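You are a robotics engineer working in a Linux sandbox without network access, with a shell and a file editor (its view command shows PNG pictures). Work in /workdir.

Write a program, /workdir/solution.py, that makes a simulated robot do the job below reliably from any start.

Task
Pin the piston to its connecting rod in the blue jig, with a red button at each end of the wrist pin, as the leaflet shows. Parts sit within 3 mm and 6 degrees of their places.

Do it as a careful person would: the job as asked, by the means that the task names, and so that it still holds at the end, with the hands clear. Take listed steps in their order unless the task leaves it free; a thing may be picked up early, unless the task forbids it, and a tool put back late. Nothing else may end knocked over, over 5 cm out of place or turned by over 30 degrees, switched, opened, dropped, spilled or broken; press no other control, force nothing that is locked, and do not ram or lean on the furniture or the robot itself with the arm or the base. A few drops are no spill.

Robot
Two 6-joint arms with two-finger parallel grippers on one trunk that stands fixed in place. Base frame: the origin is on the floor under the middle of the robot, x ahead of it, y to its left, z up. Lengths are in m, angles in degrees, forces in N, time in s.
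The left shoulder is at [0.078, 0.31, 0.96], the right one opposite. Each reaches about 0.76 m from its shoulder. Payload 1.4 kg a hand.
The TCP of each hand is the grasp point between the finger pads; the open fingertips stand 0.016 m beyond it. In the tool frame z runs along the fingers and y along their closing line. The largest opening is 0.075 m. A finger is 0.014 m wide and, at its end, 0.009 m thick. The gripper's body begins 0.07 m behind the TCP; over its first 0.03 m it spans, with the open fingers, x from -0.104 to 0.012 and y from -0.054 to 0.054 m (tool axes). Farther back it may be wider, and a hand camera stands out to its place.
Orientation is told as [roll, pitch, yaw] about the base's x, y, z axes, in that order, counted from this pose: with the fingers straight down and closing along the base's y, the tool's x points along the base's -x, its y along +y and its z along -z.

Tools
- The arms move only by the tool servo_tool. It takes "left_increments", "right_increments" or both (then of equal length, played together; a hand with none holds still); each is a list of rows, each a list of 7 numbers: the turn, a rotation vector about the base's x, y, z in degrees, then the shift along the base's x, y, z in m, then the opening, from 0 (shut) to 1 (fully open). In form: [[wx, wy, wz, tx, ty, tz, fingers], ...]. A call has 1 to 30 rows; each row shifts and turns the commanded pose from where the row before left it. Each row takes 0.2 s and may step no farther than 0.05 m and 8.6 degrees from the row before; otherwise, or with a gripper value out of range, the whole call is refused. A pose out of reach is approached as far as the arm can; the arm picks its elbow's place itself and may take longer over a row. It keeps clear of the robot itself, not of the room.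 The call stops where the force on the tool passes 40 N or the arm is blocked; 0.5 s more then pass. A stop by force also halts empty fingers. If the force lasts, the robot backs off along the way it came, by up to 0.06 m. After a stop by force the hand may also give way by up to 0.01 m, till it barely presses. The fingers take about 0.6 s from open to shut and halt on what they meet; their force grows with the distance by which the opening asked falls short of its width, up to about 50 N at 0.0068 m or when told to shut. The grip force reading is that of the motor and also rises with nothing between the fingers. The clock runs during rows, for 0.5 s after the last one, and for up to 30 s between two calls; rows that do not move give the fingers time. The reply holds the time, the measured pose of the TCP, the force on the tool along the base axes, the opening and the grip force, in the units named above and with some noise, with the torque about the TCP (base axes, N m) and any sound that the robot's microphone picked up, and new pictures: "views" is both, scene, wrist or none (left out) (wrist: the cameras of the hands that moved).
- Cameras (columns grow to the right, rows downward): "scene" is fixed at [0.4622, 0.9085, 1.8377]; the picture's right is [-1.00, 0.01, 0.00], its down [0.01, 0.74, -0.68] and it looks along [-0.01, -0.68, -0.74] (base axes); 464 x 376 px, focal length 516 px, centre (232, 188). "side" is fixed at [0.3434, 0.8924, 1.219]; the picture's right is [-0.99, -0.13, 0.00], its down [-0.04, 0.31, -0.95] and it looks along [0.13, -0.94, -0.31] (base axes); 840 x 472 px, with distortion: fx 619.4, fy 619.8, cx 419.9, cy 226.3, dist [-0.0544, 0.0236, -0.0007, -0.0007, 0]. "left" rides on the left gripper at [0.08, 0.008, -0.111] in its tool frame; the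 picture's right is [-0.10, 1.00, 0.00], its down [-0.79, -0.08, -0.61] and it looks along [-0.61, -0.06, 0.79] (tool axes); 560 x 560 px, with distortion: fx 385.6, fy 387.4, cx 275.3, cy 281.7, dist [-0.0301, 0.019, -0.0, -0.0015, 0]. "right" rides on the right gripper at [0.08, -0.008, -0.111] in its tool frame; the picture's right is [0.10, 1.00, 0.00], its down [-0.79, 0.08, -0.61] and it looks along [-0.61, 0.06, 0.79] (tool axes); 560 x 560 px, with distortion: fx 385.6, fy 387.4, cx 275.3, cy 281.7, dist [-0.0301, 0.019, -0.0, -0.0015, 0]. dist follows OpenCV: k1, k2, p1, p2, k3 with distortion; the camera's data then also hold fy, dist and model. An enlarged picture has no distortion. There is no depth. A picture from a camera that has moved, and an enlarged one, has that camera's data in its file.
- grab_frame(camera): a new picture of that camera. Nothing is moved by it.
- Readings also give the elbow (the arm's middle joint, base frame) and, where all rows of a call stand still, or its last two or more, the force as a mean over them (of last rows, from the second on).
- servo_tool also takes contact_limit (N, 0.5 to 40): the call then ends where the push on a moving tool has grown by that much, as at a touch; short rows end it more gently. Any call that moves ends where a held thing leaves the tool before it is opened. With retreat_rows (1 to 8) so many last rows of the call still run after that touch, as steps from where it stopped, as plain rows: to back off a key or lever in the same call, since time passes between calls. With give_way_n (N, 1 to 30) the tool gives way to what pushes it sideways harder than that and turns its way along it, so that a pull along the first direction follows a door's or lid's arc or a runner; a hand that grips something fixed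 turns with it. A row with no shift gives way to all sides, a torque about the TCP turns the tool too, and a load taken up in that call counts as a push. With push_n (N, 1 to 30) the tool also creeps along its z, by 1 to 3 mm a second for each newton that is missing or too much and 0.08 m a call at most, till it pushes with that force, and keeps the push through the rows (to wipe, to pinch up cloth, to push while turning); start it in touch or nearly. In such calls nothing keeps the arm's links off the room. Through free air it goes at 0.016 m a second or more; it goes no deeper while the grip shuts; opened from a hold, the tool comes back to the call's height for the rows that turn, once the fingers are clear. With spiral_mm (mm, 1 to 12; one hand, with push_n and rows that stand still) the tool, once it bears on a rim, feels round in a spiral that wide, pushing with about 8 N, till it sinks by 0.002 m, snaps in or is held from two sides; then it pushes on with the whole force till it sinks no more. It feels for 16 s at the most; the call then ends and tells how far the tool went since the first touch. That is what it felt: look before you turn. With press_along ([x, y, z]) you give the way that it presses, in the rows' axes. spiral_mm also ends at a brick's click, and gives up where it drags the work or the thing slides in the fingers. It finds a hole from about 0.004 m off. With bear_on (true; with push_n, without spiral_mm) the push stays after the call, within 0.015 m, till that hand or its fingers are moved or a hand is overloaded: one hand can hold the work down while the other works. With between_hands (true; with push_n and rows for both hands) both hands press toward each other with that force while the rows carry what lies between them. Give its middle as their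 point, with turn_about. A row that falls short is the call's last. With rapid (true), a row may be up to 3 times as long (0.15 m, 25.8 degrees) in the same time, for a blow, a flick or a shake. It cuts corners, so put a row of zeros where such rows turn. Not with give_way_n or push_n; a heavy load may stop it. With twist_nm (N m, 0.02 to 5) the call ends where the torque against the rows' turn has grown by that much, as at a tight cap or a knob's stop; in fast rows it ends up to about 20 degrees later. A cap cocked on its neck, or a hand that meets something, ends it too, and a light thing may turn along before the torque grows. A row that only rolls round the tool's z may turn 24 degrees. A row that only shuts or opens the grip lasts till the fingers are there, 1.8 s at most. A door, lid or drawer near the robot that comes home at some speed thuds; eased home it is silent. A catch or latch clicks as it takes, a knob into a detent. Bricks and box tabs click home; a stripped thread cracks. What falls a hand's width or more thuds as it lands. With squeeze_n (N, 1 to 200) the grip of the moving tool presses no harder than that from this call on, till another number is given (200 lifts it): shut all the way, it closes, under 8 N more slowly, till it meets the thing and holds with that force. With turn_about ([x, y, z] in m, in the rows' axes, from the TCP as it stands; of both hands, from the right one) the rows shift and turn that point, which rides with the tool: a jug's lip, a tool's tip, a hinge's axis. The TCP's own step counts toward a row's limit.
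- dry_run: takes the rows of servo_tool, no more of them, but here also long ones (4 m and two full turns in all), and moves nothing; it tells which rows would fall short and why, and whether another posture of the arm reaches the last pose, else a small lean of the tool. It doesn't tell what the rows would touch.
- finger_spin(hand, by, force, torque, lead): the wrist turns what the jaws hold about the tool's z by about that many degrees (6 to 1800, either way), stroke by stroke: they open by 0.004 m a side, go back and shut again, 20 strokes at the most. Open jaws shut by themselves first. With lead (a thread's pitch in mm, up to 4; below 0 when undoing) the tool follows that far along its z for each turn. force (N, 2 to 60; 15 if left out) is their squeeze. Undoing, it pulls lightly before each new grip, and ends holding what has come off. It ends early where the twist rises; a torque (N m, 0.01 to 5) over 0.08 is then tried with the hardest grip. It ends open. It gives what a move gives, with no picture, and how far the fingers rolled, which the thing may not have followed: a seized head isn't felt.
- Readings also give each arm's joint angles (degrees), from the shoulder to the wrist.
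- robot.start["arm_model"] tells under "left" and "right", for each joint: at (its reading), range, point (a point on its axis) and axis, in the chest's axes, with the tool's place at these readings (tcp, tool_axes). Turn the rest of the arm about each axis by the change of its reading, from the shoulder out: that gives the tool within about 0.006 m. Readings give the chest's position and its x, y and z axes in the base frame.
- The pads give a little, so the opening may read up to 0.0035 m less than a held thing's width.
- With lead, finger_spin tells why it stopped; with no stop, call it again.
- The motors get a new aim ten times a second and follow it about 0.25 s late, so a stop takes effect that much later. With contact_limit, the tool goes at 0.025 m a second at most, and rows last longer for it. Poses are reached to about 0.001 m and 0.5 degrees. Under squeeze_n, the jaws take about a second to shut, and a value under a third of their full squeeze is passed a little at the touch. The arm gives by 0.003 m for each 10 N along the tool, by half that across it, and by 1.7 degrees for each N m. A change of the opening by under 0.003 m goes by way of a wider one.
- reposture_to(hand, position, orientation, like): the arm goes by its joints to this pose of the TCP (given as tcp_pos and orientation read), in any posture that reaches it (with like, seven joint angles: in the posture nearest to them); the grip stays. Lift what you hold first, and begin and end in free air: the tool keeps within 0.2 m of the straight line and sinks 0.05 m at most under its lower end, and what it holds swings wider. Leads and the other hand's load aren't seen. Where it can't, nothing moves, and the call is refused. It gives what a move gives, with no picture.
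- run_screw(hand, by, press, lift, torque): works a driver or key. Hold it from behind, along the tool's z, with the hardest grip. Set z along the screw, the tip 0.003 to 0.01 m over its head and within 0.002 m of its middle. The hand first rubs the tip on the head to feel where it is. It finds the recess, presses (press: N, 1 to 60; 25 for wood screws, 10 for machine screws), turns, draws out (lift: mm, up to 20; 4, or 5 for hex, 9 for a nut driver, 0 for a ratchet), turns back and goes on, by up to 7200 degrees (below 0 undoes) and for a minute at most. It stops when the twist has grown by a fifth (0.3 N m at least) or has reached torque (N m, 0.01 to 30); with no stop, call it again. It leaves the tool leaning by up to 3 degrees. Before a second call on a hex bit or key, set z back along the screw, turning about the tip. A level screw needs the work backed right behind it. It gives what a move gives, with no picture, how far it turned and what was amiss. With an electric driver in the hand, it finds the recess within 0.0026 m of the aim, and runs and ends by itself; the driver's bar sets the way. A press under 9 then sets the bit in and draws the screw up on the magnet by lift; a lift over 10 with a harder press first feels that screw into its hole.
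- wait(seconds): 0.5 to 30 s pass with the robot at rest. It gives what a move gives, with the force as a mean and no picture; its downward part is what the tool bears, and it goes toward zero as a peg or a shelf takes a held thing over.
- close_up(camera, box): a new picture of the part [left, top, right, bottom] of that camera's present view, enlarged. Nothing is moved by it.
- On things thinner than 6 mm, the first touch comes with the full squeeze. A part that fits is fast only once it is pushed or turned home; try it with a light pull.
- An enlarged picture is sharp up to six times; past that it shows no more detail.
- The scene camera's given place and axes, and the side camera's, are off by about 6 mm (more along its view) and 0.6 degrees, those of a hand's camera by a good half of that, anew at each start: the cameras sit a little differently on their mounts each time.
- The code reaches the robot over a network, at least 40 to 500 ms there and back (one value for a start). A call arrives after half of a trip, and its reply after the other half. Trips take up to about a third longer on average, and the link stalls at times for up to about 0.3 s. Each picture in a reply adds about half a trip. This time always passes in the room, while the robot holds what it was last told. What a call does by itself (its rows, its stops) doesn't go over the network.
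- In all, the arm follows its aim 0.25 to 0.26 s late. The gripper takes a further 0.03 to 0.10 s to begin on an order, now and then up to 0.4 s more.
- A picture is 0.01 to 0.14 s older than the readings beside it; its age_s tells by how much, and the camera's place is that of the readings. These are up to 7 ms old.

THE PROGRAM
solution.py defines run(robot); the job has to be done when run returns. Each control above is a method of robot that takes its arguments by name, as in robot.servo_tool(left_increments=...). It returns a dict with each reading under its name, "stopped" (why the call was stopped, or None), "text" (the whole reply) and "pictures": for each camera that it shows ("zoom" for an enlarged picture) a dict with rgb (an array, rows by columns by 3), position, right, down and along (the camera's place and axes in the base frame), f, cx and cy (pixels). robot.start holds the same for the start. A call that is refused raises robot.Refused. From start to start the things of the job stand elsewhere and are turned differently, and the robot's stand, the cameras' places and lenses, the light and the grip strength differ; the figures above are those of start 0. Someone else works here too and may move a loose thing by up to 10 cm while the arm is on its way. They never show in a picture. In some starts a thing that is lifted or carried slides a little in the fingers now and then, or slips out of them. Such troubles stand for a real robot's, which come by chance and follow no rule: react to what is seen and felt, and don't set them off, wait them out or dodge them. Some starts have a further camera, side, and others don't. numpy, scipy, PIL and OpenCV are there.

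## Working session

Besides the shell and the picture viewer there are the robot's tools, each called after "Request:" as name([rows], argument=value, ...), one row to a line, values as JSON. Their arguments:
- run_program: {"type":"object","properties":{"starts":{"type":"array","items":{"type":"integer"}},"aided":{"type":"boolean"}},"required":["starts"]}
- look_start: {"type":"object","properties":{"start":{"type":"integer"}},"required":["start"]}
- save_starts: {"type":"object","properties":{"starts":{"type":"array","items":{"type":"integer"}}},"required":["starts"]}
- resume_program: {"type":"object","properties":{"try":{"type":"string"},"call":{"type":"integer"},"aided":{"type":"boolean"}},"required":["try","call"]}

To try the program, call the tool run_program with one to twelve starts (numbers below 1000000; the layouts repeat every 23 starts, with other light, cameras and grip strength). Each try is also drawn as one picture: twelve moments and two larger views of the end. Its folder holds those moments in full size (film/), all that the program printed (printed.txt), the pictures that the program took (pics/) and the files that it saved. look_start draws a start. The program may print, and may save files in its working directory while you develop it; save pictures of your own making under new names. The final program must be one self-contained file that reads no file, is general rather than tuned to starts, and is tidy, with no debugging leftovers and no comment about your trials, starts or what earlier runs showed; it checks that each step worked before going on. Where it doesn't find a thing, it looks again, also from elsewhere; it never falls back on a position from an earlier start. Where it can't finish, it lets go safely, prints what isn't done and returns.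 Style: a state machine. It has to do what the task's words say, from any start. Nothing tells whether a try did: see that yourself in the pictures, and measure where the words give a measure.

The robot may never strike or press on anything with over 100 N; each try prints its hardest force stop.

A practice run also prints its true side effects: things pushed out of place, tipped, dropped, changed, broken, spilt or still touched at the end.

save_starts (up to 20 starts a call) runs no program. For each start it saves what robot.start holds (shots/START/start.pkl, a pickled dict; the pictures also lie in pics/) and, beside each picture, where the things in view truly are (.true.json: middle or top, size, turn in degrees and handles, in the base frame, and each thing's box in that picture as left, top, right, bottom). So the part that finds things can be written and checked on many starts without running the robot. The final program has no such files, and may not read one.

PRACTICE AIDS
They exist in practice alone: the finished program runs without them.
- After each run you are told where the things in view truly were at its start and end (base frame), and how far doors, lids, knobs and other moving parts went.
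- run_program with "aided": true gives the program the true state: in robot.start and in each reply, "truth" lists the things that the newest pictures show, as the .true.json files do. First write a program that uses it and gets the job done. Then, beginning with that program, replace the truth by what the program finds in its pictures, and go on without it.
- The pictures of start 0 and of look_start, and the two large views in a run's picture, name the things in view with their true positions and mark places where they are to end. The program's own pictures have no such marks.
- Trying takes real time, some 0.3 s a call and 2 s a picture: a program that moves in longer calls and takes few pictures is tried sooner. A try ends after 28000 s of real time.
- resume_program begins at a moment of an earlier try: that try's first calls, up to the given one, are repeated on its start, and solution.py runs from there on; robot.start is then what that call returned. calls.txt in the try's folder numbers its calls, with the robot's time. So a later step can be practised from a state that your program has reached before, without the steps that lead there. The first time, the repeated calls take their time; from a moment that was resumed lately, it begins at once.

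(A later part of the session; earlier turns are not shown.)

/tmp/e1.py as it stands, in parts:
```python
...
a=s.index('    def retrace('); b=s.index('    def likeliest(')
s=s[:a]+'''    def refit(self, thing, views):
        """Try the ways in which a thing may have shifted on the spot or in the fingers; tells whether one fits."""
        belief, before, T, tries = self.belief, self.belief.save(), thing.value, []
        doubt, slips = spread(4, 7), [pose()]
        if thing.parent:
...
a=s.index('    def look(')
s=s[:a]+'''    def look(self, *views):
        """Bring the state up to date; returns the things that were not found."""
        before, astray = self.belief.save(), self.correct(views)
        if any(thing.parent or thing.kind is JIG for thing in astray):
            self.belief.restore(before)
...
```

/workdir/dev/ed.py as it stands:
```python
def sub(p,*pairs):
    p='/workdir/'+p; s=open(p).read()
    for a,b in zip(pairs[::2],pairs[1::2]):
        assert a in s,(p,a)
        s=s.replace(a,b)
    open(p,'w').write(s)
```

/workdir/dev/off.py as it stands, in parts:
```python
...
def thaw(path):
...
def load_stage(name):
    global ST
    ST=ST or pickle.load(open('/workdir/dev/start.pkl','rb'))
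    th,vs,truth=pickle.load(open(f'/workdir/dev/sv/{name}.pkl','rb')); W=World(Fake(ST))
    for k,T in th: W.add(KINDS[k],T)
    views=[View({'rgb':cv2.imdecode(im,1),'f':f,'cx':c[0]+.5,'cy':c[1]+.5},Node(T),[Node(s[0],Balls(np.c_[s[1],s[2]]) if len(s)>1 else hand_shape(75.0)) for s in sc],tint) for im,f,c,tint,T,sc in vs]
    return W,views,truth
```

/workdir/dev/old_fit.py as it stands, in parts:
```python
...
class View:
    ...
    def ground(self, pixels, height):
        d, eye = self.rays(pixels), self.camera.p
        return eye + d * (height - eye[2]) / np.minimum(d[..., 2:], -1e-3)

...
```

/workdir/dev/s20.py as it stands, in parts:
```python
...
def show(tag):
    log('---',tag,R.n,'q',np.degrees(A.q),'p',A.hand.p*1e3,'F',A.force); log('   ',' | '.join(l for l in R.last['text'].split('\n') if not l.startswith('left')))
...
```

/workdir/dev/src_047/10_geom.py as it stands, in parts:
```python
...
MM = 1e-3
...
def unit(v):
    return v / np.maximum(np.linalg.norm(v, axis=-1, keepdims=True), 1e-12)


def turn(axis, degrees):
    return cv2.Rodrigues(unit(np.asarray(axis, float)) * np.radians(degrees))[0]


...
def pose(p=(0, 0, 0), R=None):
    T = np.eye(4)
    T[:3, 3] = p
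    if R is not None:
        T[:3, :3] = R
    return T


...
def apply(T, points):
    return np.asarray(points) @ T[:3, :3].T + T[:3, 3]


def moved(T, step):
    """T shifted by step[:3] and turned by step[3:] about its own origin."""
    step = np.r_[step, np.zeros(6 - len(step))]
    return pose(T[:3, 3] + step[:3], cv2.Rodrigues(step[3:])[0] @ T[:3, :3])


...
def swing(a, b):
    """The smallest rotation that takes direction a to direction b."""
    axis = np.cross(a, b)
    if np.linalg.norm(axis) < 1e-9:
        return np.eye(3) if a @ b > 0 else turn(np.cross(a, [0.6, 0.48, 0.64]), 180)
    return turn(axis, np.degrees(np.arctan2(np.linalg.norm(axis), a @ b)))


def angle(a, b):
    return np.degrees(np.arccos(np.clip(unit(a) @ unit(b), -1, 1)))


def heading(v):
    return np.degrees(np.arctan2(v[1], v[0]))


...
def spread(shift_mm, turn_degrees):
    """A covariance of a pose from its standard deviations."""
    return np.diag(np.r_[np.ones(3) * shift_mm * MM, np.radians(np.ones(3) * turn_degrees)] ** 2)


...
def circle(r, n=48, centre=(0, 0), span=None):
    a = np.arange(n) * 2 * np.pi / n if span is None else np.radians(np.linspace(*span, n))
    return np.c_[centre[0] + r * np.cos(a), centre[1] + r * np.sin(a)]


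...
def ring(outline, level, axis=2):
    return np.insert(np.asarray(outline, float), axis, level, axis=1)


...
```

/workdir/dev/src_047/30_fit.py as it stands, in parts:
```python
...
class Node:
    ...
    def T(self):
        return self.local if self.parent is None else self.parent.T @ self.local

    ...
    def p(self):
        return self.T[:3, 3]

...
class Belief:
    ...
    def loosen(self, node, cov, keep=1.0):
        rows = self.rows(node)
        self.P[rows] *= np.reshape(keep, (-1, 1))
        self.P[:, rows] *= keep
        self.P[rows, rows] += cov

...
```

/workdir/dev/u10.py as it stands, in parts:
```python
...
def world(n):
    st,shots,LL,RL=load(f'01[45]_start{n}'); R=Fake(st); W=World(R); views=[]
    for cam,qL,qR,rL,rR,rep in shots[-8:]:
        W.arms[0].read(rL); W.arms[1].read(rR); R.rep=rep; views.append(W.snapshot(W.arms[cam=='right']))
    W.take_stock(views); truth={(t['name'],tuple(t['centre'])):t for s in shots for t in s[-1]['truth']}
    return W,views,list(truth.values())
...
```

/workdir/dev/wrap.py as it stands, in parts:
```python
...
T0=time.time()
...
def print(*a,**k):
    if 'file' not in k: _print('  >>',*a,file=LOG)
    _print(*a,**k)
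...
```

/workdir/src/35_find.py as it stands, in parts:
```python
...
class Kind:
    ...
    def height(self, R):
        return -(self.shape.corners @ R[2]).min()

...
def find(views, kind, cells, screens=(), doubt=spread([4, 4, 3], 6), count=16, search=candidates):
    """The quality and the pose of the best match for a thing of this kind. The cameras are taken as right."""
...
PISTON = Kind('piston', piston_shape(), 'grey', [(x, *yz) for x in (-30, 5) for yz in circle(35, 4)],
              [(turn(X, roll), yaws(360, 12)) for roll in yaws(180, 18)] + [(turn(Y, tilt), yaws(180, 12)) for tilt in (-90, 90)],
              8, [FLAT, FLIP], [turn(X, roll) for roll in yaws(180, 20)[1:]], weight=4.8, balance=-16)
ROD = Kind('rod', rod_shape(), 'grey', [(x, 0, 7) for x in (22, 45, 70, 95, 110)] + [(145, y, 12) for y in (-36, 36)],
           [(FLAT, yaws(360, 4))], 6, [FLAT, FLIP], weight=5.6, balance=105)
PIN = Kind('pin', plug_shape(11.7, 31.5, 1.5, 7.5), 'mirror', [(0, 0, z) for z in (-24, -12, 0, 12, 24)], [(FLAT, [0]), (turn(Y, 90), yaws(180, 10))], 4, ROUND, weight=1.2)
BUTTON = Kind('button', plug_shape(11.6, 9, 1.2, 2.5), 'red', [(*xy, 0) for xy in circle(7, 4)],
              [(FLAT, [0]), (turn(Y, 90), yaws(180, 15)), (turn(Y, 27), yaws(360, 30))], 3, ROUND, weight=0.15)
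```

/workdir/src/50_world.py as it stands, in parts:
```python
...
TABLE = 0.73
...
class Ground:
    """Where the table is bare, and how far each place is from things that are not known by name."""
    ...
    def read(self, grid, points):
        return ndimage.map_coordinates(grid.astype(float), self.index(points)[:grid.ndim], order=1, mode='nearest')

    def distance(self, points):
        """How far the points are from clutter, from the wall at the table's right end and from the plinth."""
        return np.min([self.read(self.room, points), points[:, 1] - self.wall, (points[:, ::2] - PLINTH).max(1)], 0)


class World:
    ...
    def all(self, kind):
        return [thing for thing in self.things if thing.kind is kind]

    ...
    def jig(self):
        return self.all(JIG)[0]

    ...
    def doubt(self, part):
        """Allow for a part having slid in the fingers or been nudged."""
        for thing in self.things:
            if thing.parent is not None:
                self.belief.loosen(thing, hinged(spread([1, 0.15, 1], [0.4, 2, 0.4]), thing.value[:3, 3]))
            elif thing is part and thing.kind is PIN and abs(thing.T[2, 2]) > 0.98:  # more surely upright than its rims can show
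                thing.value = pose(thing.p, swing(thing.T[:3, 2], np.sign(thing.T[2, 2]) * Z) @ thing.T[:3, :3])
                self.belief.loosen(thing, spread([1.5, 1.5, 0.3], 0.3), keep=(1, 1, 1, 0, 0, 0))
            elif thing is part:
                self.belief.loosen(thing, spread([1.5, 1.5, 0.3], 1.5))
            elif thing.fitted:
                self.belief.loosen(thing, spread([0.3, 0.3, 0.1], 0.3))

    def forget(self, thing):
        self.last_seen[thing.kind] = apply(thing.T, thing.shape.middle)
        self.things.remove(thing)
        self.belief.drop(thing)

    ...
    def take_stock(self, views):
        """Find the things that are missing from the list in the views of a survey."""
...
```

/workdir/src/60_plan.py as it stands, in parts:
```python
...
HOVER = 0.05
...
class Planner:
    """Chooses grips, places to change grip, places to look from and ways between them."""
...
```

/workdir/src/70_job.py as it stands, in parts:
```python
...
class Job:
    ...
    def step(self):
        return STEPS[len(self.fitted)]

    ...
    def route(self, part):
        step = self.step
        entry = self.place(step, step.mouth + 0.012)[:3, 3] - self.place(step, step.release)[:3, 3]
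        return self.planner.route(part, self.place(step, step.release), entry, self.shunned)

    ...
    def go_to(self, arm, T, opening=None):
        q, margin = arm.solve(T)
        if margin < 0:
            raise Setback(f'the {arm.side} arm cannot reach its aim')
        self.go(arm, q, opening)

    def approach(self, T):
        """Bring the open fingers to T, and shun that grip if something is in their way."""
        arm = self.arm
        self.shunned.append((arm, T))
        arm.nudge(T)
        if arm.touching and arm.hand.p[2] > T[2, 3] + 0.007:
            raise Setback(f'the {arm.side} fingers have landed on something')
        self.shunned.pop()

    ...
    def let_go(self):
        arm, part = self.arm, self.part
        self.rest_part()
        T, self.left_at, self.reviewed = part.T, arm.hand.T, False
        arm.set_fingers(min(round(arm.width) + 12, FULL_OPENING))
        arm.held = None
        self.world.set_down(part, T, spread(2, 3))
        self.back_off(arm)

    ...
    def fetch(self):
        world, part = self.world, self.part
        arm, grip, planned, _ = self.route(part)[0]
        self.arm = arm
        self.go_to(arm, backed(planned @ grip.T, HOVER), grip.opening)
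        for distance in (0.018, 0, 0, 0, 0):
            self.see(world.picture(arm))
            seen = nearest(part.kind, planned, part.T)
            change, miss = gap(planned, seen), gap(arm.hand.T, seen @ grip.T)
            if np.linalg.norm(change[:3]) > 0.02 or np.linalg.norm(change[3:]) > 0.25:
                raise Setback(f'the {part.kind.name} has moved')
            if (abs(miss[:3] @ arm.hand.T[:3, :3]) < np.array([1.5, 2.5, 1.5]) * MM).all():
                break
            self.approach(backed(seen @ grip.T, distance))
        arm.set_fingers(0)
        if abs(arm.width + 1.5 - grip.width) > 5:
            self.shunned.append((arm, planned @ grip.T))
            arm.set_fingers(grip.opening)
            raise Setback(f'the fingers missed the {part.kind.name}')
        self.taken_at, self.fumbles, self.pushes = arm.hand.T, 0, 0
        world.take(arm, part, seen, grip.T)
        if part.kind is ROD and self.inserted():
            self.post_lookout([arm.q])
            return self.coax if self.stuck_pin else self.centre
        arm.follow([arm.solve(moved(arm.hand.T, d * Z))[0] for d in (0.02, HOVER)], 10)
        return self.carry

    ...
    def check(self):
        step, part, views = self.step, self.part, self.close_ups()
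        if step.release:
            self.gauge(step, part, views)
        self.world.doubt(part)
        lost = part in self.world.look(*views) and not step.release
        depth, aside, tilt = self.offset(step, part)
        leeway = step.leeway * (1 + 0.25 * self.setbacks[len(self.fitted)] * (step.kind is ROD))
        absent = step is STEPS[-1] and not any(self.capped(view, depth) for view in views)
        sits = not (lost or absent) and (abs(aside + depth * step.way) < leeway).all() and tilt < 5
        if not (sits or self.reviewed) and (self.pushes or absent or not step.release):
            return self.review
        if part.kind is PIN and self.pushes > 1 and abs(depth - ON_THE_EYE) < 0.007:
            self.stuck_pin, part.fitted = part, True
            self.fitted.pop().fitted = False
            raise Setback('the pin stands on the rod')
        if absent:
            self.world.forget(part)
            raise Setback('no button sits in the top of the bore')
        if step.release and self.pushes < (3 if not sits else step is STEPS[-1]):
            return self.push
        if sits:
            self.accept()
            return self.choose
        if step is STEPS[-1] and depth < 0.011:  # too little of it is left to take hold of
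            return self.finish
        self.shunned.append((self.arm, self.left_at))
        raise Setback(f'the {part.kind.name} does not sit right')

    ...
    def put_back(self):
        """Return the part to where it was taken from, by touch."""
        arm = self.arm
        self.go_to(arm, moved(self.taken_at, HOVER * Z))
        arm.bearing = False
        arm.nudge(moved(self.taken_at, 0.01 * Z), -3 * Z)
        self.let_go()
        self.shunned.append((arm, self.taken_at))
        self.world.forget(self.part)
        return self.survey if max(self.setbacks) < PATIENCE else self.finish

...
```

View /workdir/pics/a.png

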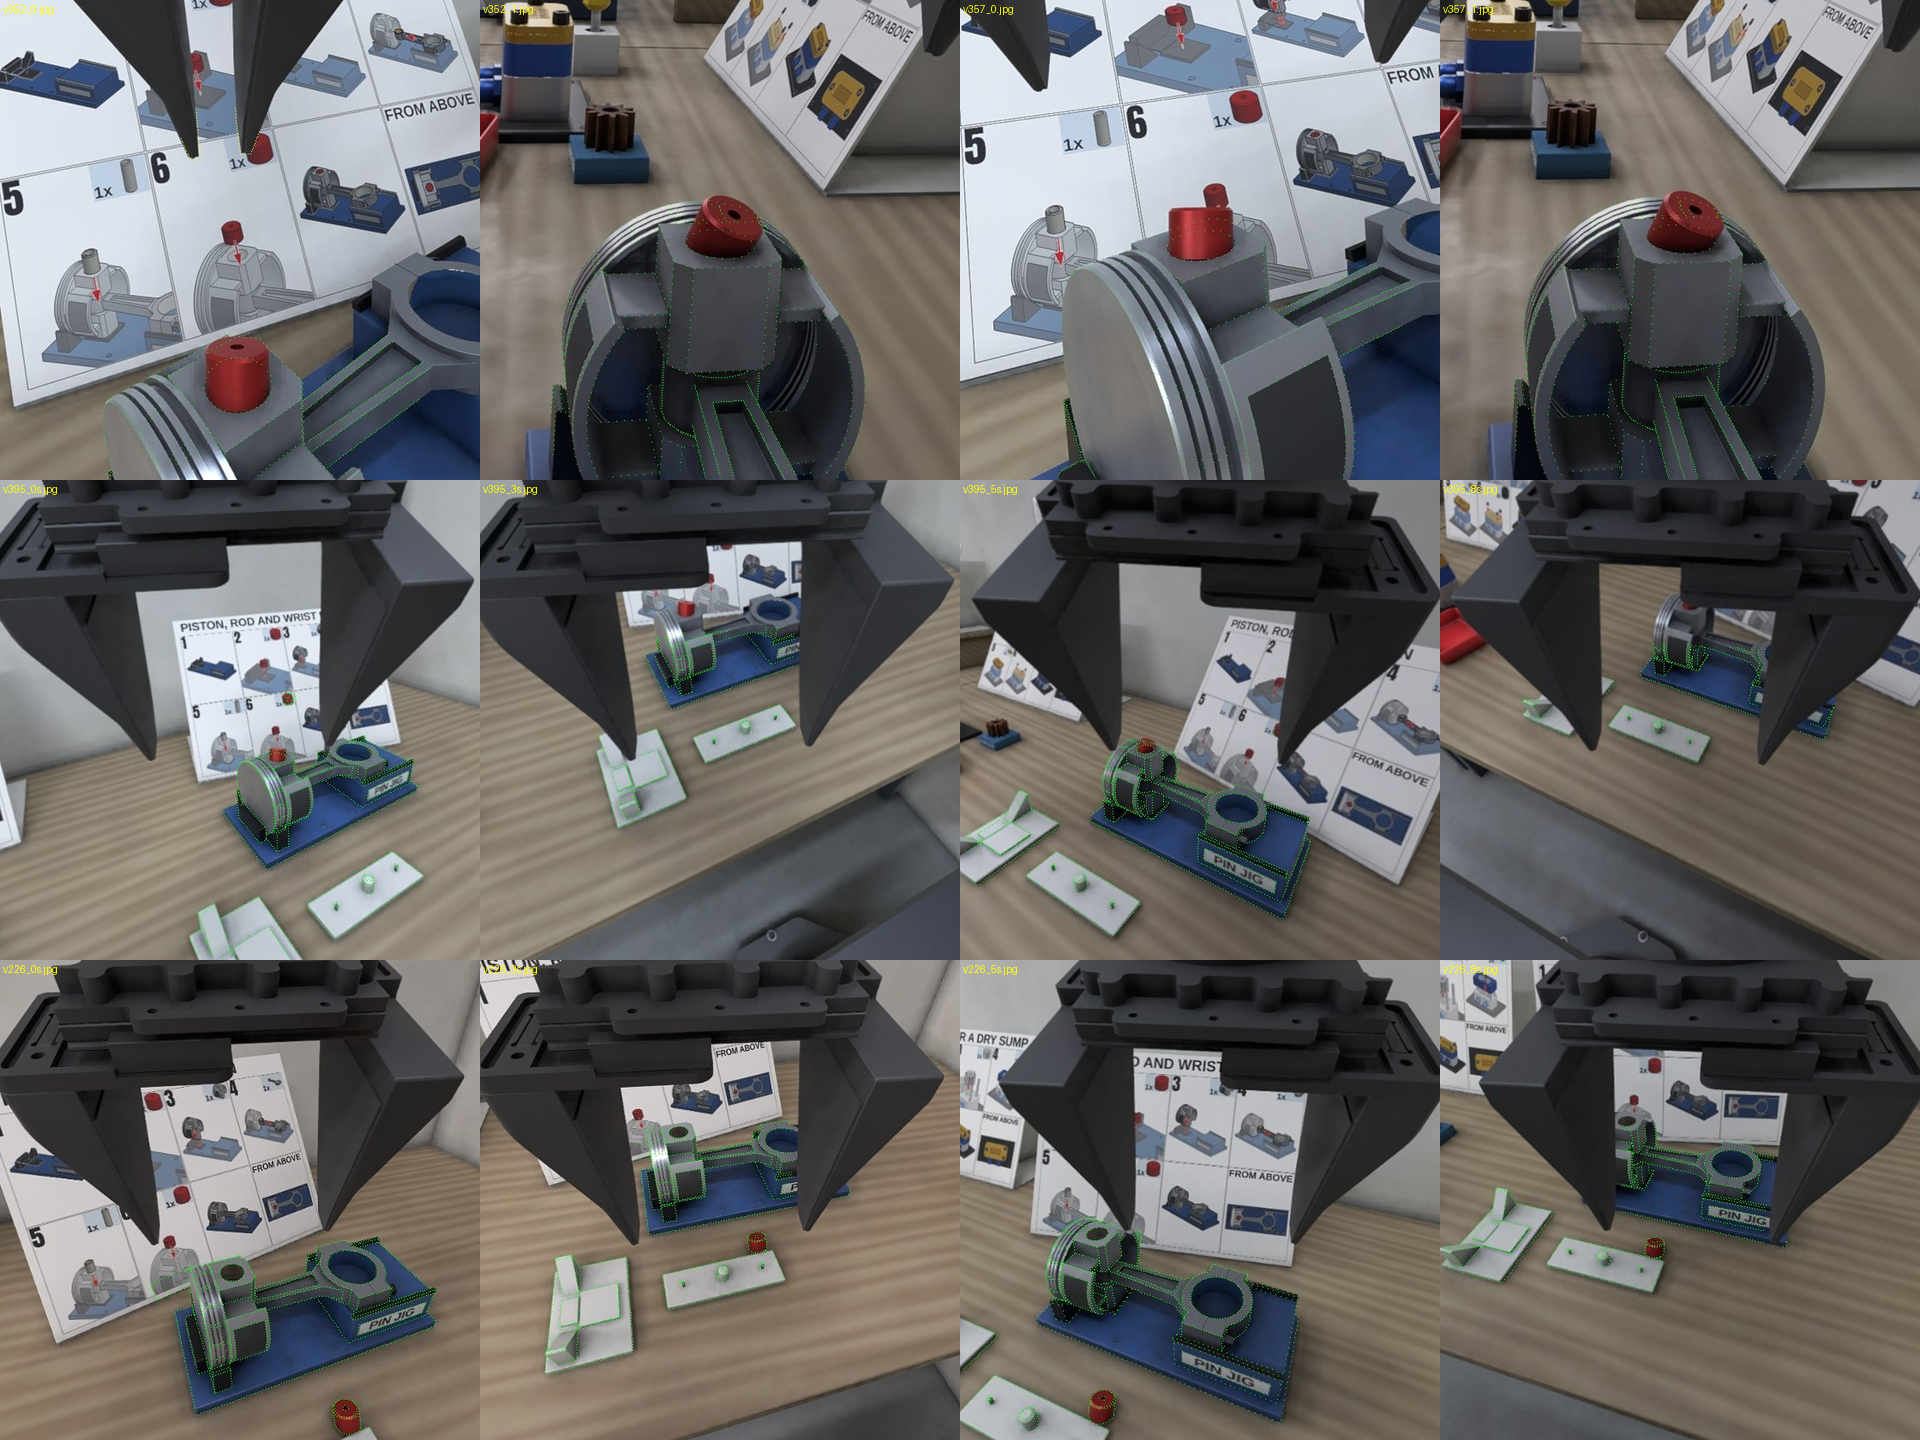

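```bash
cd /workdir; export OMP_NUM_THREADS=1; cp -r src dev/src_051; python3 - <<'E'
import sys; sys.path.insert(0,'dev')
from ed import sub
sub('src/50_world.py',
"""            for thing in self.things:
                spots = spots[thing.distance(spots) > 0.004]
            matches.append(find(views, kind, spots, self.things, search=tumbled))
""",
"""            apart = np.min([thing.distance(spots) for thing in self.things], 0)
            spots = spots[(apart > 0.004) & (apart < kind.shape.radius) & (self.ground.distance(spots) > 0)]
            matches.append(find(views, kind, spots, self.things, search=tumbled))
""",
"""            elif thing is part and thing.kind is PIN and abs(thing.T[2, 2]) > 0.98:  # more surely upright than its rims can show
                thing.value = pose(thing.p, swing(thing.T[:3, 2], np.sign(thing.T[2, 2]) * Z) @ thing.T[:3, :3])
                self.belief.loosen(thing, spread([1.5, 1.5, 0.3], 0.3), keep=(1, 1, 1, 0, 0, 0))
            elif thing is part:
                self.belief.loosen(thing, spread([1.5, 1.5, 0.3], 1.5))
""",
"""            elif thing is part:
                self.belief.loosen(thing, spread([1.5, 1.5, 0.3], 1.5))
                if thing.kind is PIN:
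                    self.settle(thing)
""",
"""    def forget(self, thing):
""",
"""    def settle(self, pin):
        \"\"\"A pin stands upright, or lies on the table, more surely than its mirroring sides can show.\"\"\"
        axis, R = pin.T[:3, 2], pin.T[:3, :3]
        if abs(axis[2]) > 0.98:
            pin.value = pose(pin.p, swing(axis, np.sign(axis[2]) * Z) @ R)
            self.belief.loosen(pin, spread(0.01, 0.3), keep=(1, 1, 1, 0, 0, 0))
        elif abs(axis[2]) < 0.15 and pin.p[2] < TABLE + 0.012:
            pin.value = pose([*pin.p[:2], TABLE + 0.0105], swing(axis, unit(axis * [1, 1, 0])) @ R)
            self.belief.loosen(pin, spread(0.3, 0.3), keep=(1, 1, 0, 0, 0, 1))

    def forget(self, thing):
""")
sub('src/70_job.py',
"""        world, part = self.world, self.part
        arm, grip, planned, _ = self.route(part)[0]
""",
"""        world, part = self.world, self.part
        world.doubt(part)
        arm, grip, planned, _ = self.route(part)[0]
""",
"""        arm = self.arm
        self.go_to(arm, moved(self.taken_at, HOVER * Z))
""",
"""        arm, part = self.arm, self.part
        droop = max(TABLE - apply(self.taken_at @ part.value, part.shape.corners)[:, 2].min(), 0)
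        self.go_to(arm, moved(self.taken_at, (HOVER + droop) * Z))
""",
"""        self.world.forget(self.part)
        return self.survey if max""","""        self.world.forget(part)
        return self.survey if max""")
E
cat dev/v.py | head -20; cat dev/g9.py
cat > dev/m2.py <<'E'
exec(open('/workdir/dev/off.py').read())
import time
np.set_printoptions(precision=1,suppress=True,linewidth=200)
def tell(T):
    z=T[:3,2]; return '(%.2f %.2f lean %.0f to %.0f%s)'%(T[0,3],T[1,3],angle(z,-Z),heading(z),'' if T[2,0]<0 else ' back')
def rt(job,p):
    t=time.time()
    try: legs=job.route(p); print('  route %.1fs'%(time.time()-t),' | '.join(f'{a.side[0]} w{g.width:.0f} {tell(A@g.T)}->{tell(B@g.T)}' for a,g,A,B in legs))
    except Setback as e: print('  ',e)
for f in sys.argv[1:]:
    job,views=thaw('/workdir/runs/'+f); W=job.world; t=time.time()
    if views:
        W.take_stock(views); print(f,'%.0fs'%(time.time()-t),*[f'{b.kind.name} {b.p*1e3} up{angle(b.T[:3,2],Z):.0f} q{b.quality:.2f};' for b in W.things if b.kind is job.step.kind and not b.fitted])
    ps=[p for p in W.all(job.step.kind) if not p.fitted]
    if ps: W.doubt(ps[0]); print(f,ps[0].p*1e3); rt(job,ps[0])
E
(timeout 550 python3 dev/m2.py 051_start263/sv_395.pkl 051_start281/cp_218.pkl 051_start281/cp_268.pkl > /tmp/a.txt 2>&1 &  timeout 550 python3 dev/m2.py 051_start261/sv_226.pkl 051_start272/cp_168.pkl > /tmp/b.txt 2>&1; wait); cat /tmp/a.txt /tmp/b.txt
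```

```text
import pickle, glob, json, sys, time, os
from PIL import Image
for _f in sorted(glob.glob('/workdir/src/[0-9]*.py')):
    exec(compile(open(_f).read(), _f, 'exec'))
np.set_printoptions(precision=3, suppress=True, linewidth=170)
U6=np.array([1e3,1e3,1e3,57.3,57.3,57.3])
def campose(pic):
    return pose(pic['position'],square_up(np.c_[pic['right'],pic['down'],pic['along']]))
def draw(view, bodies, screens=(), k=1.0, col=(0,255,0), crop=None, im=None):
    if im is None: im=cv2.resize(view.rgb,None,fx=k,fy=k,interpolation=cv2.INTER_CUBIC)
    for b in bodies:
        o=Outline(view,b,screens,1500)
        for u in (o.pixels+0.5)*k-0.5: im[int(round(u[1])),int(round(u[0]))]=col
    return im
def sheet(ims, cols, out='/workdir/pics/a.png', size=None):
    if size: ims=[cv2.resize(i,None,fx=size/max(i.shape),fy=size/max(i.shape),interpolation=cv2.INTER_AREA) for i in ims]
    w=max(i.shape[1] for i in ims); h=max(i.shape[0] for i in ims)
    W=np.zeros((h*((len(ims)+cols-1)//cols),w*cols,3),np.uint8)
    for n,i in enumerate(ims): W[h*(n//cols):h*(n//cols)+i.shape[0],w*(n%cols):w*(n%cols)+i.shape[1]]=i
    Image.fromarray(W).save(out)
exec(open('/workdir/dev/off.py').read())
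def tell(T):
    z=T[:3,2]; return '%.0f%s'%(angle(z,-Z),'' if T[2,0]<0 else 'h')
for a in sys.argv[1:]:
    W,views,_=load_stage(a); W.ground=Ground(views,W.things); P=Planner(W); J=W.jig.T; B=sorted(W.all(BUTTON),key=lambda b:-abs(b.T[2,2]))
    print('L%2d'%(int(a.lstrip('r'))%23),end=' ')
    for things,z,entry,dz in ((B[:1],24,21*Z,0),(W.all(PISTON),64.8,30*Z,0),(W.all(ROD),64.8,48*X,0),(W.all(PIN),64.5,52*Z,42),(B[1:],105,17*Z,13.5)):
        if not things: continue
        th=things[0]; e=J[:3,:3]@entry*MM
        try:
            legs=P.route(th,J@pose((z+dz)*MM*Z),e); ar,g,A,Bp=legs[-1]
            print(th.kind.name[:3],'|'.join(f'{a.side[0]}{g.width:.0f} {tell(A@g.T)}>{tell(Bp@g.T)}' for a,g,A,Bp in legs),'m%.0f'%ar.solve(moved(Bp@g.T,e))[1],end='; ')
        except Setback as x: print(th.kind.name,x,end='; ')
        th.value=J@pose(z*MM*Z)
    print(flush=True)
051_start263/sv_395.pkl 47s button [566.3  20.6 846.5] up26 q0.00;
051_start263/sv_395.pkl [566.3  20.6 846.5]
  route 1.3s l w23 (0.56 0.02 lean 39 to -36)->(0.56 0.03 lean 65 to -75)
051_start281/cp_218.pkl [340.5  64.7 740.5]
  route 19.5s r w23 (0.36 0.06 lean 2 to 77 back)->(0.39 -0.09 lean 0 to 30 back) | r w23 (0.41 -0.13 lean 25 to 120 back)->(0.56 0.07 lean 65 to 75)
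051_start281/cp_268.pkl [337.5  74.  740.5]
  route 24.3s l w23 (0.32 0.08 lean 17 to -36)->(0.39 -0.09 lean 15 to -60) | r w23 (0.39 -0.09 lean 25 to -60 back)->(0.55 0.07 lean 65 to 45)
051_start261/sv_226.pkl 44s pin [625.2 120.5 745. ] up97 q0.00;
051_start261/sv_226.pkl [625.2 120.5 745. ]
   no grip that is within reach leads to the jig
051_start272/cp_168.pkl [ 294.9 -342.3  741.7]
  route 0.3s r w23 (0.36 -0.34 lean 0 to -134 back)->(0.50 -0.10 lean 0 to 150 back)
```

```bash
cd /workdir; diff -r src dev/src_051 | head -80; cat /tmp/a.txt /tmp/b.txt
```

```text
diff -r src/50_world.py dev/src_051/50_world.py
127a128,130
>             elif thing is part and thing.kind is PIN and abs(thing.T[2, 2]) > 0.98:  # more surely upright than its rims can show
>                 thing.value = pose(thing.p, swing(thing.T[:3, 2], np.sign(thing.T[2, 2]) * Z) @ thing.T[:3, :3])
>                 self.belief.loosen(thing, spread([1.5, 1.5, 0.3], 0.3), keep=(1, 1, 1, 0, 0, 0))
130,131d132
<                 if thing.kind is PIN:
<                     self.settle(thing)
135,144d135
<     def settle(self, pin):
<         """A pin stands upright, or lies on the table, more surely than its mirroring sides can show."""
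<         axis, R = pin.T[:3, 2], pin.T[:3, :3]
<         if abs(axis[2]) > 0.98:
<             pin.value = pose(pin.p, swing(axis, np.sign(axis[2]) * Z) @ R)
<             self.belief.loosen(pin, spread(0.01, 0.3), keep=(1, 1, 1, 0, 0, 0))
<         elif abs(axis[2]) < 0.15 and pin.p[2] < TABLE + 0.012:
<             pin.value = pose([*pin.p[:2], TABLE + 0.0105], swing(axis, unit(axis * [1, 1, 0])) @ R)
<             self.belief.loosen(pin, spread(0.3, 0.3), keep=(1, 1, 0, 0, 0, 1))
< 
191,192c182,183
<             apart = np.min([thing.distance(spots) for thing in self.things], 0)
<             spots = spots[(apart > 0.004) & (apart < kind.shape.radius) & (self.ground.distance(spots) > 0)]
---
>             for thing in self.things:
>                 spots = spots[thing.distance(spots) > 0.004]
diff -r src/70_job.py dev/src_051/70_job.py
243d242
<         world.doubt(part)
444,446c443,444
<         arm, part = self.arm, self.part
<         droop = max(TABLE - apply(self.taken_at @ part.value, part.shape.corners)[:, 2].min(), 0)
<         self.go_to(arm, moved(self.taken_at, (HOVER + droop) * Z))
---
>         arm = self.arm
>         self.go_to(arm, moved(self.taken_at, HOVER * Z))
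451c449
<         self.world.forget(part)
---
>         self.world.forget(self.part)
051_start263/sv_395.pkl 47s button [566.3  20.6 846.5] up26 q0.00;
051_start263/sv_395.pkl [566.3  20.6 846.5]
  route 1.3s l w23 (0.56 0.02 lean 39 to -36)->(0.56 0.03 lean 65 to -75)
051_start281/cp_218.pkl [340.5  64.7 740.5]
  route 19.5s r w23 (0.36 0.06 lean 2 to 77 back)->(0.39 -0.09 lean 0 to 30 back) | r w23 (0.41 -0.13 lean 25 to 120 back)->(0.56 0.07 lean 65 to 75)
051_start281/cp_268.pkl [337.5  74.  740.5]
  route 24.3s l w23 (0.32 0.08 lean 17 to -36)->(0.39 -0.09 lean 15 to -60) | r w23 (0.39 -0.09 lean 25 to -60 back)->(0.55 0.07 lean 65 to 45)
051_start261/sv_226.pkl 44s pin [625.2 120.5 745. ] up97 q0.00;
051_start261/sv_226.pkl [625.2 120.5 745. ]
   no grip that is within reach leads to the jig
051_start272/cp_168.pkl [ 294.9 -342.3  741.7]
  route 0.3s r w23 (0.36 -0.34 lean 0 to -134 back)->(0.50 -0.10 lean 0 to 150 back)
```

```bash
cd /workdir; cat dev/k4.py; ls dev/sv | tr '\n' ' '; cat src/10_geom.py | sed -n 1,220p
```

```text
exec(open('/workdir/dev/off.py').read())
def tell(T):
    z=T[:3,2]; return '%.0f%s'%(angle(z,-Z),'' if T[2,0]<0 else 'h')
only=os.environ.get('KINDS','button piston rod pin').split(); redo=os.environ.get('REDO')
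redo=redo and {tuple(l.split()[:3]) for l in open(redo) if 'FAIL' in l}
for a in sys.argv[1:]:
    if redo and not any(r[0]==a for r in redo): continue
    W,views,_=load_stage(a); W.ground=G=Ground(views,W.things); P=Planner(W); J=W.jig.T; B=sorted(W.all(BUTTON),key=lambda b:-abs(b.T[2,2]))
    for s,(things,z,entry,dz) in enumerate(((B[:1],24,21*Z,0),(W.all(PISTON),64.8,30*Z,0),(W.all(ROD),64.8,48*X,0),(W.all(PIN),64.5,52*Z,42),(B[1:],105,17*Z,13.5))):
        if not things: continue
        th=things[0]; e=J[:3,:3]@entry*MM; T0=th.T; rnd=np.random.default_rng(int(a)*10+s); n=0
        N={PISTON:16 if abs(T0[2,0])>0.9 else 5,ROD:5}.get(th.kind,2)*(th.kind.name in only)
        free=G.bare&G.open&~G.footprints([t for t in W.things if t is not th]); room=ndimage.distance_transform_edt(np.pad(free,1))[1:-1,1:-1]*CELL
        for _ in range(400):
            if n>=N: break
            d,h,y=rnd.uniform(0.04,0.1),rnd.uniform(0,360),rnd.uniform(-30,30); c=apply(T0,th.shape.middle)
            T=pose(c+turn(Z,h)@X*d,turn(Z,y))@pose(-c)@T0; T[2,3]=TABLE+th.kind.height(T[:3,:3])
            if G.read(room,apply(T,th.shape.corners)).min()<0.008: continue
            th.value=T; n+=1; t=time.time()
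            if redo and (a,str(s),str(n)) not in redo: continue
            try:
                legs=P.route(th,J@pose((z+dz)*MM*Z),e); out='|'.join(f'{a.side[0]}{g.width:.0f} {tell(A@g.T)}>{tell(Bp@g.T)}' for a,g,A,Bp in legs)
            except Setback as x: out='FAIL '+str(x)[:12]
            print(a,s,n,'L%d'%(int(a)%23),th.kind.name,(T[:2,3]*1e3).round(),'x%.0f z%.0f'%(angle(T[:3,0],Z),angle(T[:3,2],Z)),out,'%.1fs'%(time.time()-t),flush=True)
        th.value=J@pose(z*MM*Z)
100.pkl 101.pkl 102.pkl 103.pkl 104.pkl 104b.pkl 105.pkl 105b.pkl 106.pkl 106b.pkl 107.pkl 107b.pkl 108.pkl 108b.pkl 109.pkl 109b.pkl 110.pkl 110b.pkl 111.pkl 111b.pkl 112.pkl 112b.pkl 113.pkl 113b.pkl 114.pkl 114b.pkl 92.pkl 93.pkl 94.pkl 95.pkl 96.pkl 97.pkl 98.pkl 99.pkl import copy
import functools
import itertools

import cv2
import numpy as np
from scipy import ndimage
from scipy.spatial.distance import cdist
from scipy.spatial.transform import Rotation

MM = 1e-3
X, Y, Z = np.eye(3)


class Setback(Exception):
    """A step did not go as meant."""


# ---------------------------------------------------------------- poses

def unit(v):
    return v / np.maximum(np.linalg.norm(v, axis=-1, keepdims=True), 1e-12)


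def turn(axis, degrees):
    return cv2.Rodrigues(unit(np.asarray(axis, float)) * np.radians(degrees))[0]


def rotvec(R):
    return Rotation.from_matrix(R).as_rotvec()


def square_up(R):
    u, _, vt = np.linalg.svd(R)
    return u @ vt


def pose(p=(0, 0, 0), R=None):
    T = np.eye(4)
    T[:3, 3] = p
    if R is not None:
        T[:3, :3] = R
    return T


def inv(T):
    return pose(-T[:3, :3].T @ T[:3, 3], T[:3, :3].T)


def apply(T, points):
    return np.asarray(points) @ T[:3, :3].T + T[:3, 3]


def moved(T, step):
    """T shifted by step[:3] and turned by step[3:] about its own origin."""
    step = np.r_[step, np.zeros(6 - len(step))]
    return pose(T[:3, 3] + step[:3], cv2.Rodrigues(step[3:])[0] @ T[:3, :3])


def gap(A, B):
    """The step that takes pose A to pose B."""
    return np.r_[B[:3, 3] - A[:3, 3], rotvec(B[:3, :3] @ A[:3, :3].T)]


def swing(a, b):
    """The smallest rotation that takes direction a to direction b."""
    axis = np.cross(a, b)
    if np.linalg.norm(axis) < 1e-9:
        return np.eye(3) if a @ b > 0 else turn(np.cross(a, [0.6, 0.48, 0.64]), 180)
    return turn(axis, np.degrees(np.arctan2(np.linalg.norm(axis), a @ b)))


def angle(a, b):
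    return np.degrees(np.arccos(np.clip(unit(a) @ unit(b), -1, 1)))


def heading(v):
    return np.degrees(np.arctan2(v[1], v[0]))


def wrap(degrees, period=360):
    return (degrees + period / 2) % period - period / 2


def spread(shift_mm, turn_degrees):
    """A covariance of a pose from its standard deviations."""
    return np.diag(np.r_[np.ones(3) * shift_mm * MM, np.radians(np.ones(3) * turn_degrees)] ** 2)


def hinged(cov, lever):
    """The same covariance for an origin that lies at lever from the centre of the turns."""
    J = np.eye(6)
    J[:3, 3:] = np.cross(np.eye(3), lever).T
    return J @ cov @ J.T


# ---------------------------------------------------------------- shapes

def circle(r, n=48, centre=(0, 0), span=None):
    a = np.arange(n) * 2 * np.pi / n if span is None else np.radians(np.linspace(*span, n))
    return np.c_[centre[0] + r * np.cos(a), centre[1] + r * np.sin(a)]


def rectangle(x0, x1, y0, y1, r=0.0):
    if r == 0:
        return np.array([[x1, y1], [x0, y1], [x0, y0], [x1, y0]], float)
    corners = rectangle(x0 + r, x1 - r, y0 + r, y1 - r)
    return np.vstack([circle(r, 4, c, (90 * i, 90 * i + 90)) for i, c in enumerate(corners)])


def ring(outline, level, axis=2):
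    return np.insert(np.asarray(outline, float), axis, level, axis=1)


class Shape:
    """Edges for matching pictures and convex solids for hiding and clearance. Built in mm."""

    def __init__(self, skin=-0.3):
        self.skin = skin * MM
        self.edge_list, self.solid_list, self.corner_list = [], [], []

    def loft(self, rings, edges=True, solid=True):
        P = np.array(rings, float) * MM
        Q = np.roll(P, -1, 1)
        area = np.cross(P[0] - P[0].mean(0), Q[0] - P[0].mean(0)).sum(0)
        sign = np.sign(area @ (P[-1].mean(0) - P[0].mean(0)))
        sides = unit(sign * np.cross(Q[1:] - P[:-1], P[1:] - Q[:-1]))
        cap = np.broadcast_to(unit(sign * area), (1, *P.shape[1:]))
        N = np.concatenate([-cap, sides, cap])
        if edges:
            for group in ((P, Q, N[:-1], N[1:]), (P[:-1], P[1:], np.roll(sides, 1, 1), sides)):
                self.edge_list.append(np.stack(group, -2).reshape(-1, 4, 3))
        if solid:
            normals = np.vstack([N[0, :1], N[-1, :1], sides.reshape(-1, 3)])
            self.solid_list.append(np.c_[normals, (P.reshape(-1, 3) @ normals.T).max(0)])
            self.corner_list.append(P.reshape(-1, 3))
        return self

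    def prism(self, outline, low, high, axis=2, **flags):
        return self.loft([ring(outline, low, axis), ring(outline, high, axis)], **flags)

    def box(self, x0, x1, y0, y1, z0, z1, r=0.0, **flags):
        if r == 0:
            return self.prism(rectangle(x0, x1, y0, y1), z0, z1, **flags)
        steps = [(r * (1 - np.sin(a)), r * (1 - np.cos(a))) for a in np.radians([5, 30, 60, 90])]
        levels = [(i, z0 + h) for i, h in steps] + [(i, z1 - h) for i, h in steps[::-1]]
        rings = [ring(rectangle(x0 + i, x1 - i, y0 + i, y1 - i, r - i), z) for i, z in levels]
        i = 0.45 * r
        return self.loft(rings, solid=False).box(x0 + i, x1 - i, y0 + i, y1 - i, z0 + i, z1 - i, edges=False)

    def lathe(self, profile, centre=(0, 0), axis=2, n=48, **flags):
        return self.loft([ring(circle(r, n, centre), h, axis) for r, h in profile], **flags)

    def line(self, points, normals, every=1):
        """An outline drawn on a face; one that tells little is matched only at every so many of its pieces."""
        P = np.array(points, float) * MM
        N = np.broadcast_to(normals, P.shape)
        self.edge_list.append(np.stack([P, np.roll(P, -1, 0), N, 0 * N], 1)[::every])
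        return self

    def done(self):
        E = np.concatenate(self.edge_list)
        self.a, self.b, self.n1, self.n2 = E.transpose(1, 0, 2)
        self.drawn = ~self.n2.any(1)
        self.crease = (self.n1 * self.n2).sum(1) < np.cos(np.radians(33))
        self.planes = np.vstack(self.solid_list)
        self.firsts = np.cumsum([0] + [len(s) for s in self.solid_list[:-1]])
        self.corners = np.vstack(self.corner_list)
        self.middle = (self.corners.min(0) + self.corners.max(0)) / 2
        self.radius = np.linalg.norm(self.corners - self.middle, axis=1).max()
        return self

    def facing(self, eye):
        """The edges that would show from the eye if nothing stood before them."""
        sight = unit(eye - (self.a + self.b) / 2)
        front1, front2 = (self.n1 * sight).sum(1), (self.n2 * sight).sum(1)
        return np.flatnonzero(np.where(self.drawn, front1 > 0.15, ((front1 > 0) != (front2 > 0)) | self.crease & (front1 > 0)))

    def distance(self, points):
        """A lower bound of the distance to the solids; negative inside."""
        d = points @ self.planes[:, :3].T - self.planes[:, 3]
        return np.maximum.reduceat(d, self.firsts, 1).min(1)

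    def hides(self, points, eye, skin=0.15 * MM):
        """Whether the solids, shrunk by skin, stand between each point and the eye."""
        ray = eye - points
        along = np.clip(((self.middle - points) * ray).sum(1) / (ray * ray).sum(1), 0, 1)
        near = np.linalg.norm(points + along[:, None] * ray - self.middle, axis=1) < self.radius - min(skin, 0)
        hidden = np.zeros(len(points), bool)
        if near.any():
            planes = self.planes.astype(np.float32)
            a = points[near].astype(np.float32) @ planes[:, :3].T - (planes[:, 3] - np.float32(skin))
            b = (self.planes[:, :3] @ eye - self.planes[:, 3] + skin).astype(np.float32)
            with np.errstate(divide='ignore', invalid='ignore'):
                t = a / (a - b)
            enter = np.maximum.reduceat(np.where(a > 0, np.where(b > 0, 2, t), 0), self.firsts, 1)
            leave = np.minimum.reduceat(np.where((b > 0) & (a <= 0), t, 1), self.firsts, 1)
            hidden[near] = (enter < leave).any(1)
        return hidden


class Balls:
    """A rough shape made of balls (x, y, z, radius; in m)."""

    skin = 0.0

    def __init__(self, balls):
        self.centres, self.radii = balls[:, :3], balls[:, 3]
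        self.middle = self.centres.mean(0)
        self.radius = (np.linalg.norm(self.centres - self.middle, axis=1) + self.radii).max()

    def distance(self, points):
        return (np.linalg.norm(points[:, None] - self.centres, axis=2) - self.radii).min(1)

    def hides(self, points, eye, skin):
        ray, offset = points - eye, self.centres - eye
        square = (ray * ray).sum(1, keepdims=True)
        along = np.clip(ray @ offset.T / square, 0, 1)
        return ((offset ** 2).sum(1) - along * (2 * ray @ offset.T - along * square) < self.radii ** 2).any(1)
```

```bash
cd /workdir; export OMP_NUM_THREADS=1; cat > dev/m3.py <<'E'
exec(open('/workdir/dev/off.py').read())
def tell(T):
    z=T[:3,2]; return '%.0f%s'%(angle(z,-Z),'' if T[2,0]<0 else 'h')
redo=os.environ.get('REDO'); redo=redo and {tuple(l.split()[:3]) for l in open(redo) if 'FAIL' in l}
for a in sys.argv[1:]:
    if redo and not any(r[0]==a for r in redo): continue
    W,views,_=load_stage(a); W.ground=G=Ground(views,W.things); P=Planner(W); J=W.jig.T; B=sorted(W.all(BUTTON),key=lambda b:-abs(b.T[2,2]))
    for s,(things,z,entry,dz) in enumerate(((B[:1],24,21*Z,0),(W.all(PISTON),64.8,30*Z,0),(W.all(ROD),64.8,48*X,0),(W.all(PIN),64.5,52*Z,42),(B[1:],105,17*Z,13.5))):
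        if not things: continue
        th=things[0]; e=J[:3,:3]@entry*MM; T0=th.T; rnd=np.random.default_rng(int(a)*10+s); n=0
        N={0:0,3:3,4:2}.get(s,0); others=[t for t in W.things if t is not th]
        for _ in range(400):
            if n>=N: break
            p=T0[:3,3]+rnd.uniform(0,1)*(J[:3,3]-T0[:3,3])+rnd.normal(0,0.03,3); lying=th.kind is PIN or rnd.random()<0.5
            R=turn(Z,rnd.uniform(0,360))@(turn(Y,90) if lying else np.eye(3)); T=pose([*p[:2],TABLE+th.kind.height(R)],R)
            pts=np.vstack([ring(circle(.0117,16),h) for h in np.linspace(-1,1,7)*th.shape.corners[:,2].max()])
            d=lambda T:min(t.distance(apply(T,pts)).min() for t in others)
            if d(T)<0.002: continue
            way=R[:,1]*rnd.choice([-1,1]) if lying else turn(Z,rnd.uniform(0,360))@X
            for k in range(120):
                if d(moved(T,way*MM))<0.0005: break
                T=moved(T,way*MM)
            else: continue
            if th.kind is PIN and rnd.random()<0.7:   # swings round to lie along what it met
                for k in range(60):
                    opts=[moved(T,[*(way*MM*0.5),0,0,g*0.03]) for g in (1,-1,0)]; opts=[o for o in opts if d(o)>0.0003]
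                    if not opts: break
                    T=opts[0]
            if G.read(G.bare&G.open,T[:3,3][None])[0]<0.5: continue
            if d(T)>0.002: continue
            T=moved(T,-way*MM*rnd.choice([0,0,3,8]))
            th.value=T; n+=1; t=time.time(); near=min(others,key=lambda t:t.distance(apply(T,pts)).min())
            if redo and (a,str(s),str(n)) not in redo: continue
            try:
                legs=P.route(th,J@pose((z+dz)*MM*Z),e); out='|'.join(f'{a.side[0]}{g.width:.0f} {tell(A@g.T)}>{tell(Bp@g.T)}' for a,g,A,Bp in legs)
            except Setback as x: out='FAIL '+str(x)[:12]
            print(a,s,n,'L%d'%(int(a)%23),th.kind.name,(T[:2,3]*1e3).round(),'z%.0f'%angle(T[:3,2],Z),'by',near.kind.name,'%.0f'%(d(T)*1e3),out,'%.1fs'%(time.time()-t),flush=True)
        th.value=J@pose(z*MM*Z)
E
(timeout 400 python3 dev/m3.py 92 93 94 95 96 97 > /tmp/a.txt 2>&1 &  timeout 400 python3 dev/m3.py 98 99 100 101 102 103 > /tmp/b.txt 2>&1; wait); cat /tmp/a.txt /tmp/b.txt | tee /tmp/m3.txt
```

```text
92 3 1 L0 pin [493.   1.] z90 by strip 1 r23 45>45h|l23 45>45 3.1s
92 3 2 L0 pin [501.  -2.] z90 by strip 7 r23 25h>65 2.3s
92 3 3 L0 pin [538.  37.] z90 by jig 0 FAIL no grip that 3.9s
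92 4 1 L0 button [428.  65.] z90 by strip 1 r23 45>30h|l23 33>45 12.6s
92 4 2 L0 button [500.  12.] z0 by strip 7 l23 45>45 1.6s
93 3 1 L1 pin [505. 141.] z90 by strip 4 l23 45>45h|l23 45>45 2.0s
93 3 2 L1 pin [532.  37.] z90 by jig 8 l23 21>15|r23 25h>65 13.1s
93 3 3 L1 pin [504.  85.] z90 by strip 8 r23 45>45h|l23 45>45 2.3s
93 4 1 L1 button [543. 232.] z0 by cradle 9 l23 35>35 1.5s
93 4 2 L1 button [629. 193.] z0 by jig 1 l23 55>55 2.0s
94 3 1 L2 pin [587. 108.] z90 by jig 4 FAIL no grip that 2.5s
94 3 2 L2 pin [540. 136.] z90 by cradle 8 l23 45>45h|l23 45>45 2.3s
94 3 3 L2 pin [601. 116.] z90 by jig 1 FAIL no grip that 2.0s
94 4 1 L2 button [500. -27.] z0 by strip 1 l23 45>45 1.6s
94 4 2 L2 button [535. -35.] z0 by jig 9 l23 45>45 1.9s
95 3 1 L3 pin [486.  97.] z90 by jig 3 FAIL no grip that 5.0s
95 3 2 L3 pin [475.  65.] z90 by jig 1 l23 45>45h 2.6s
95 3 3 L3 pin [469.  90.] z90 by jig 8 l23 35>55h 2.2s
95 4 1 L3 button [392. 158.] z0 by cradle 1 l23 35>35 2.9s
95 4 2 L3 button [429. 157.] z0 by cradle 2 l23 35>35 2.1s
96 3 1 L4 pin [519. 128.] z90 by jig 1 l23 45>45h|l23 45>45 2.2s
96 3 2 L4 pin [398. 117.] z90 by strip 0 l23 45>45h|l23 45>45 1.6s
96 3 3 L4 pin [383. 141.] z90 by cradle 1 l23 25h>65 1.0s
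96 4 1 L4 button [523. 176.] z0 by cradle 4 l23 35>35 1.6s
96 4 2 L4 button [590. 147.] z90 by jig 3 FAIL no grip that 3.7s
97 3 1 L5 pin [441. 106.] z90 by strip 1 l23 35>55h 3.4s
97 3 2 L5 pin [326.  43.] z90 by button 1 l23 25h>65 2.4s
97 3 3 L5 pin [528. 152.] z90 by jig 0 FAIL no grip that 3.7s
97 4 1 L5 button [448.  40.] z90 by strip 3 l23 45>45h 3.6s
97 4 2 L5 button [454. 158.] z0 by cradle 1 l23 35>35 3.1s
98 3 1 L6 pin [490. 118.] z90 by cradle 0 l23 25h>65 2.3s
98 3 2 L6 pin [488. 110.] z90 by cradle 1 r23 45>45h|l23 35>35 2.7s
98 3 3 L6 pin [482.  79.] z90 by jig 0 r23 45>45h|l23 35>35 2.5s
98 4 1 L6 button [450.  28.] z90 by strip 1 l23 25h>65 3.7s
98 4 2 L6 button [459.  12.] z90 by strip 8 r23 45>30h|l23 48>35 6.8s
99 3 1 L7 pin [365. 123.] z90 by strip 8 l23 25h>65 2.3s
99 3 2 L7 pin [482. 171.] z90 by jig 3 FAIL no grip that 4.1s
99 3 3 L7 pin [377. 165.] z90 by strip 0 l23 25h>65 2.3s
99 4 1 L7 button [482. 182.] z0 by jig 4 l23 55>55 3.1s
99 4 2 L7 button [441. 215.] z0 by strip 1 l23 25>25 2.1s
100 3 1 L8 pin [417.  42.] z90 by button 3 l23 45>45h 2.0s
100 3 2 L8 pin [402. 108.] z90 by strip 0 l23 45>45h 1.8s
100 3 3 L8 pin [445.  93.] z90 by jig 3 FAIL no grip that 4.4s
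100 4 1 L8 button [446.  34.] z0 by jig 1 l23 55>55 4.0s
100 4 2 L8 button [403. 104.] z0 by strip 1 l23 25>25 2.4s
101 3 1 L9 pin [441. -24.] z90 by strip 0 r23 25h>65 2.4s
101 3 2 L9 pin [442. -61.] z90 by strip 1 r23 35h>55 1.1s
101 3 3 L9 pin [416. 102.] z90 by cradle 4 r23 25h>65 0.8s
101 4 1 L9 button [549. -40.] z0 by jig 1 l23 45>45 1.7s
101 4 2 L9 button [550. -40.] z90 by jig 1 r23 45>30h|l23 31>45 8.7s
102 3 1 L10 pin [399. -87.] z90 by strip 8 l23 45>45h|l23 35>35 1.9s
102 3 2 L10 pin [384. -68.] z90 by strip 0 r23 25h>65 1.2s
102 3 3 L10 pin [285.  57.] z90 by button 2 r23 15>0h|r23 25h>65 24.4s
102 4 1 L10 button [490.  33.] z0 by jig 3 l23 55>55 2.8s
102 4 2 L10 button [451.  50.] z0 by strip 4 l23 35>35 2.7s
103 3 1 L11 pin [323.  60.] z90 by button 3 r23 45>45h|l23 25>25 4.7s
103 3 2 L11 pin [270. 174.] z90 by cradle 0 l23 0h>0h|l23 45>45h 14.6s
103 3 3 L11 pin [392.  45.] z90 by strip 3 r23 45>45h|l23 25>25 4.5s
103 4 1 L11 button [434.  98.] z0 by jig 1 l23 55>55 6.1s
103 4 2 L11 button [376. 134.] z0 by strip 1 l23 25>25 4.2s
```

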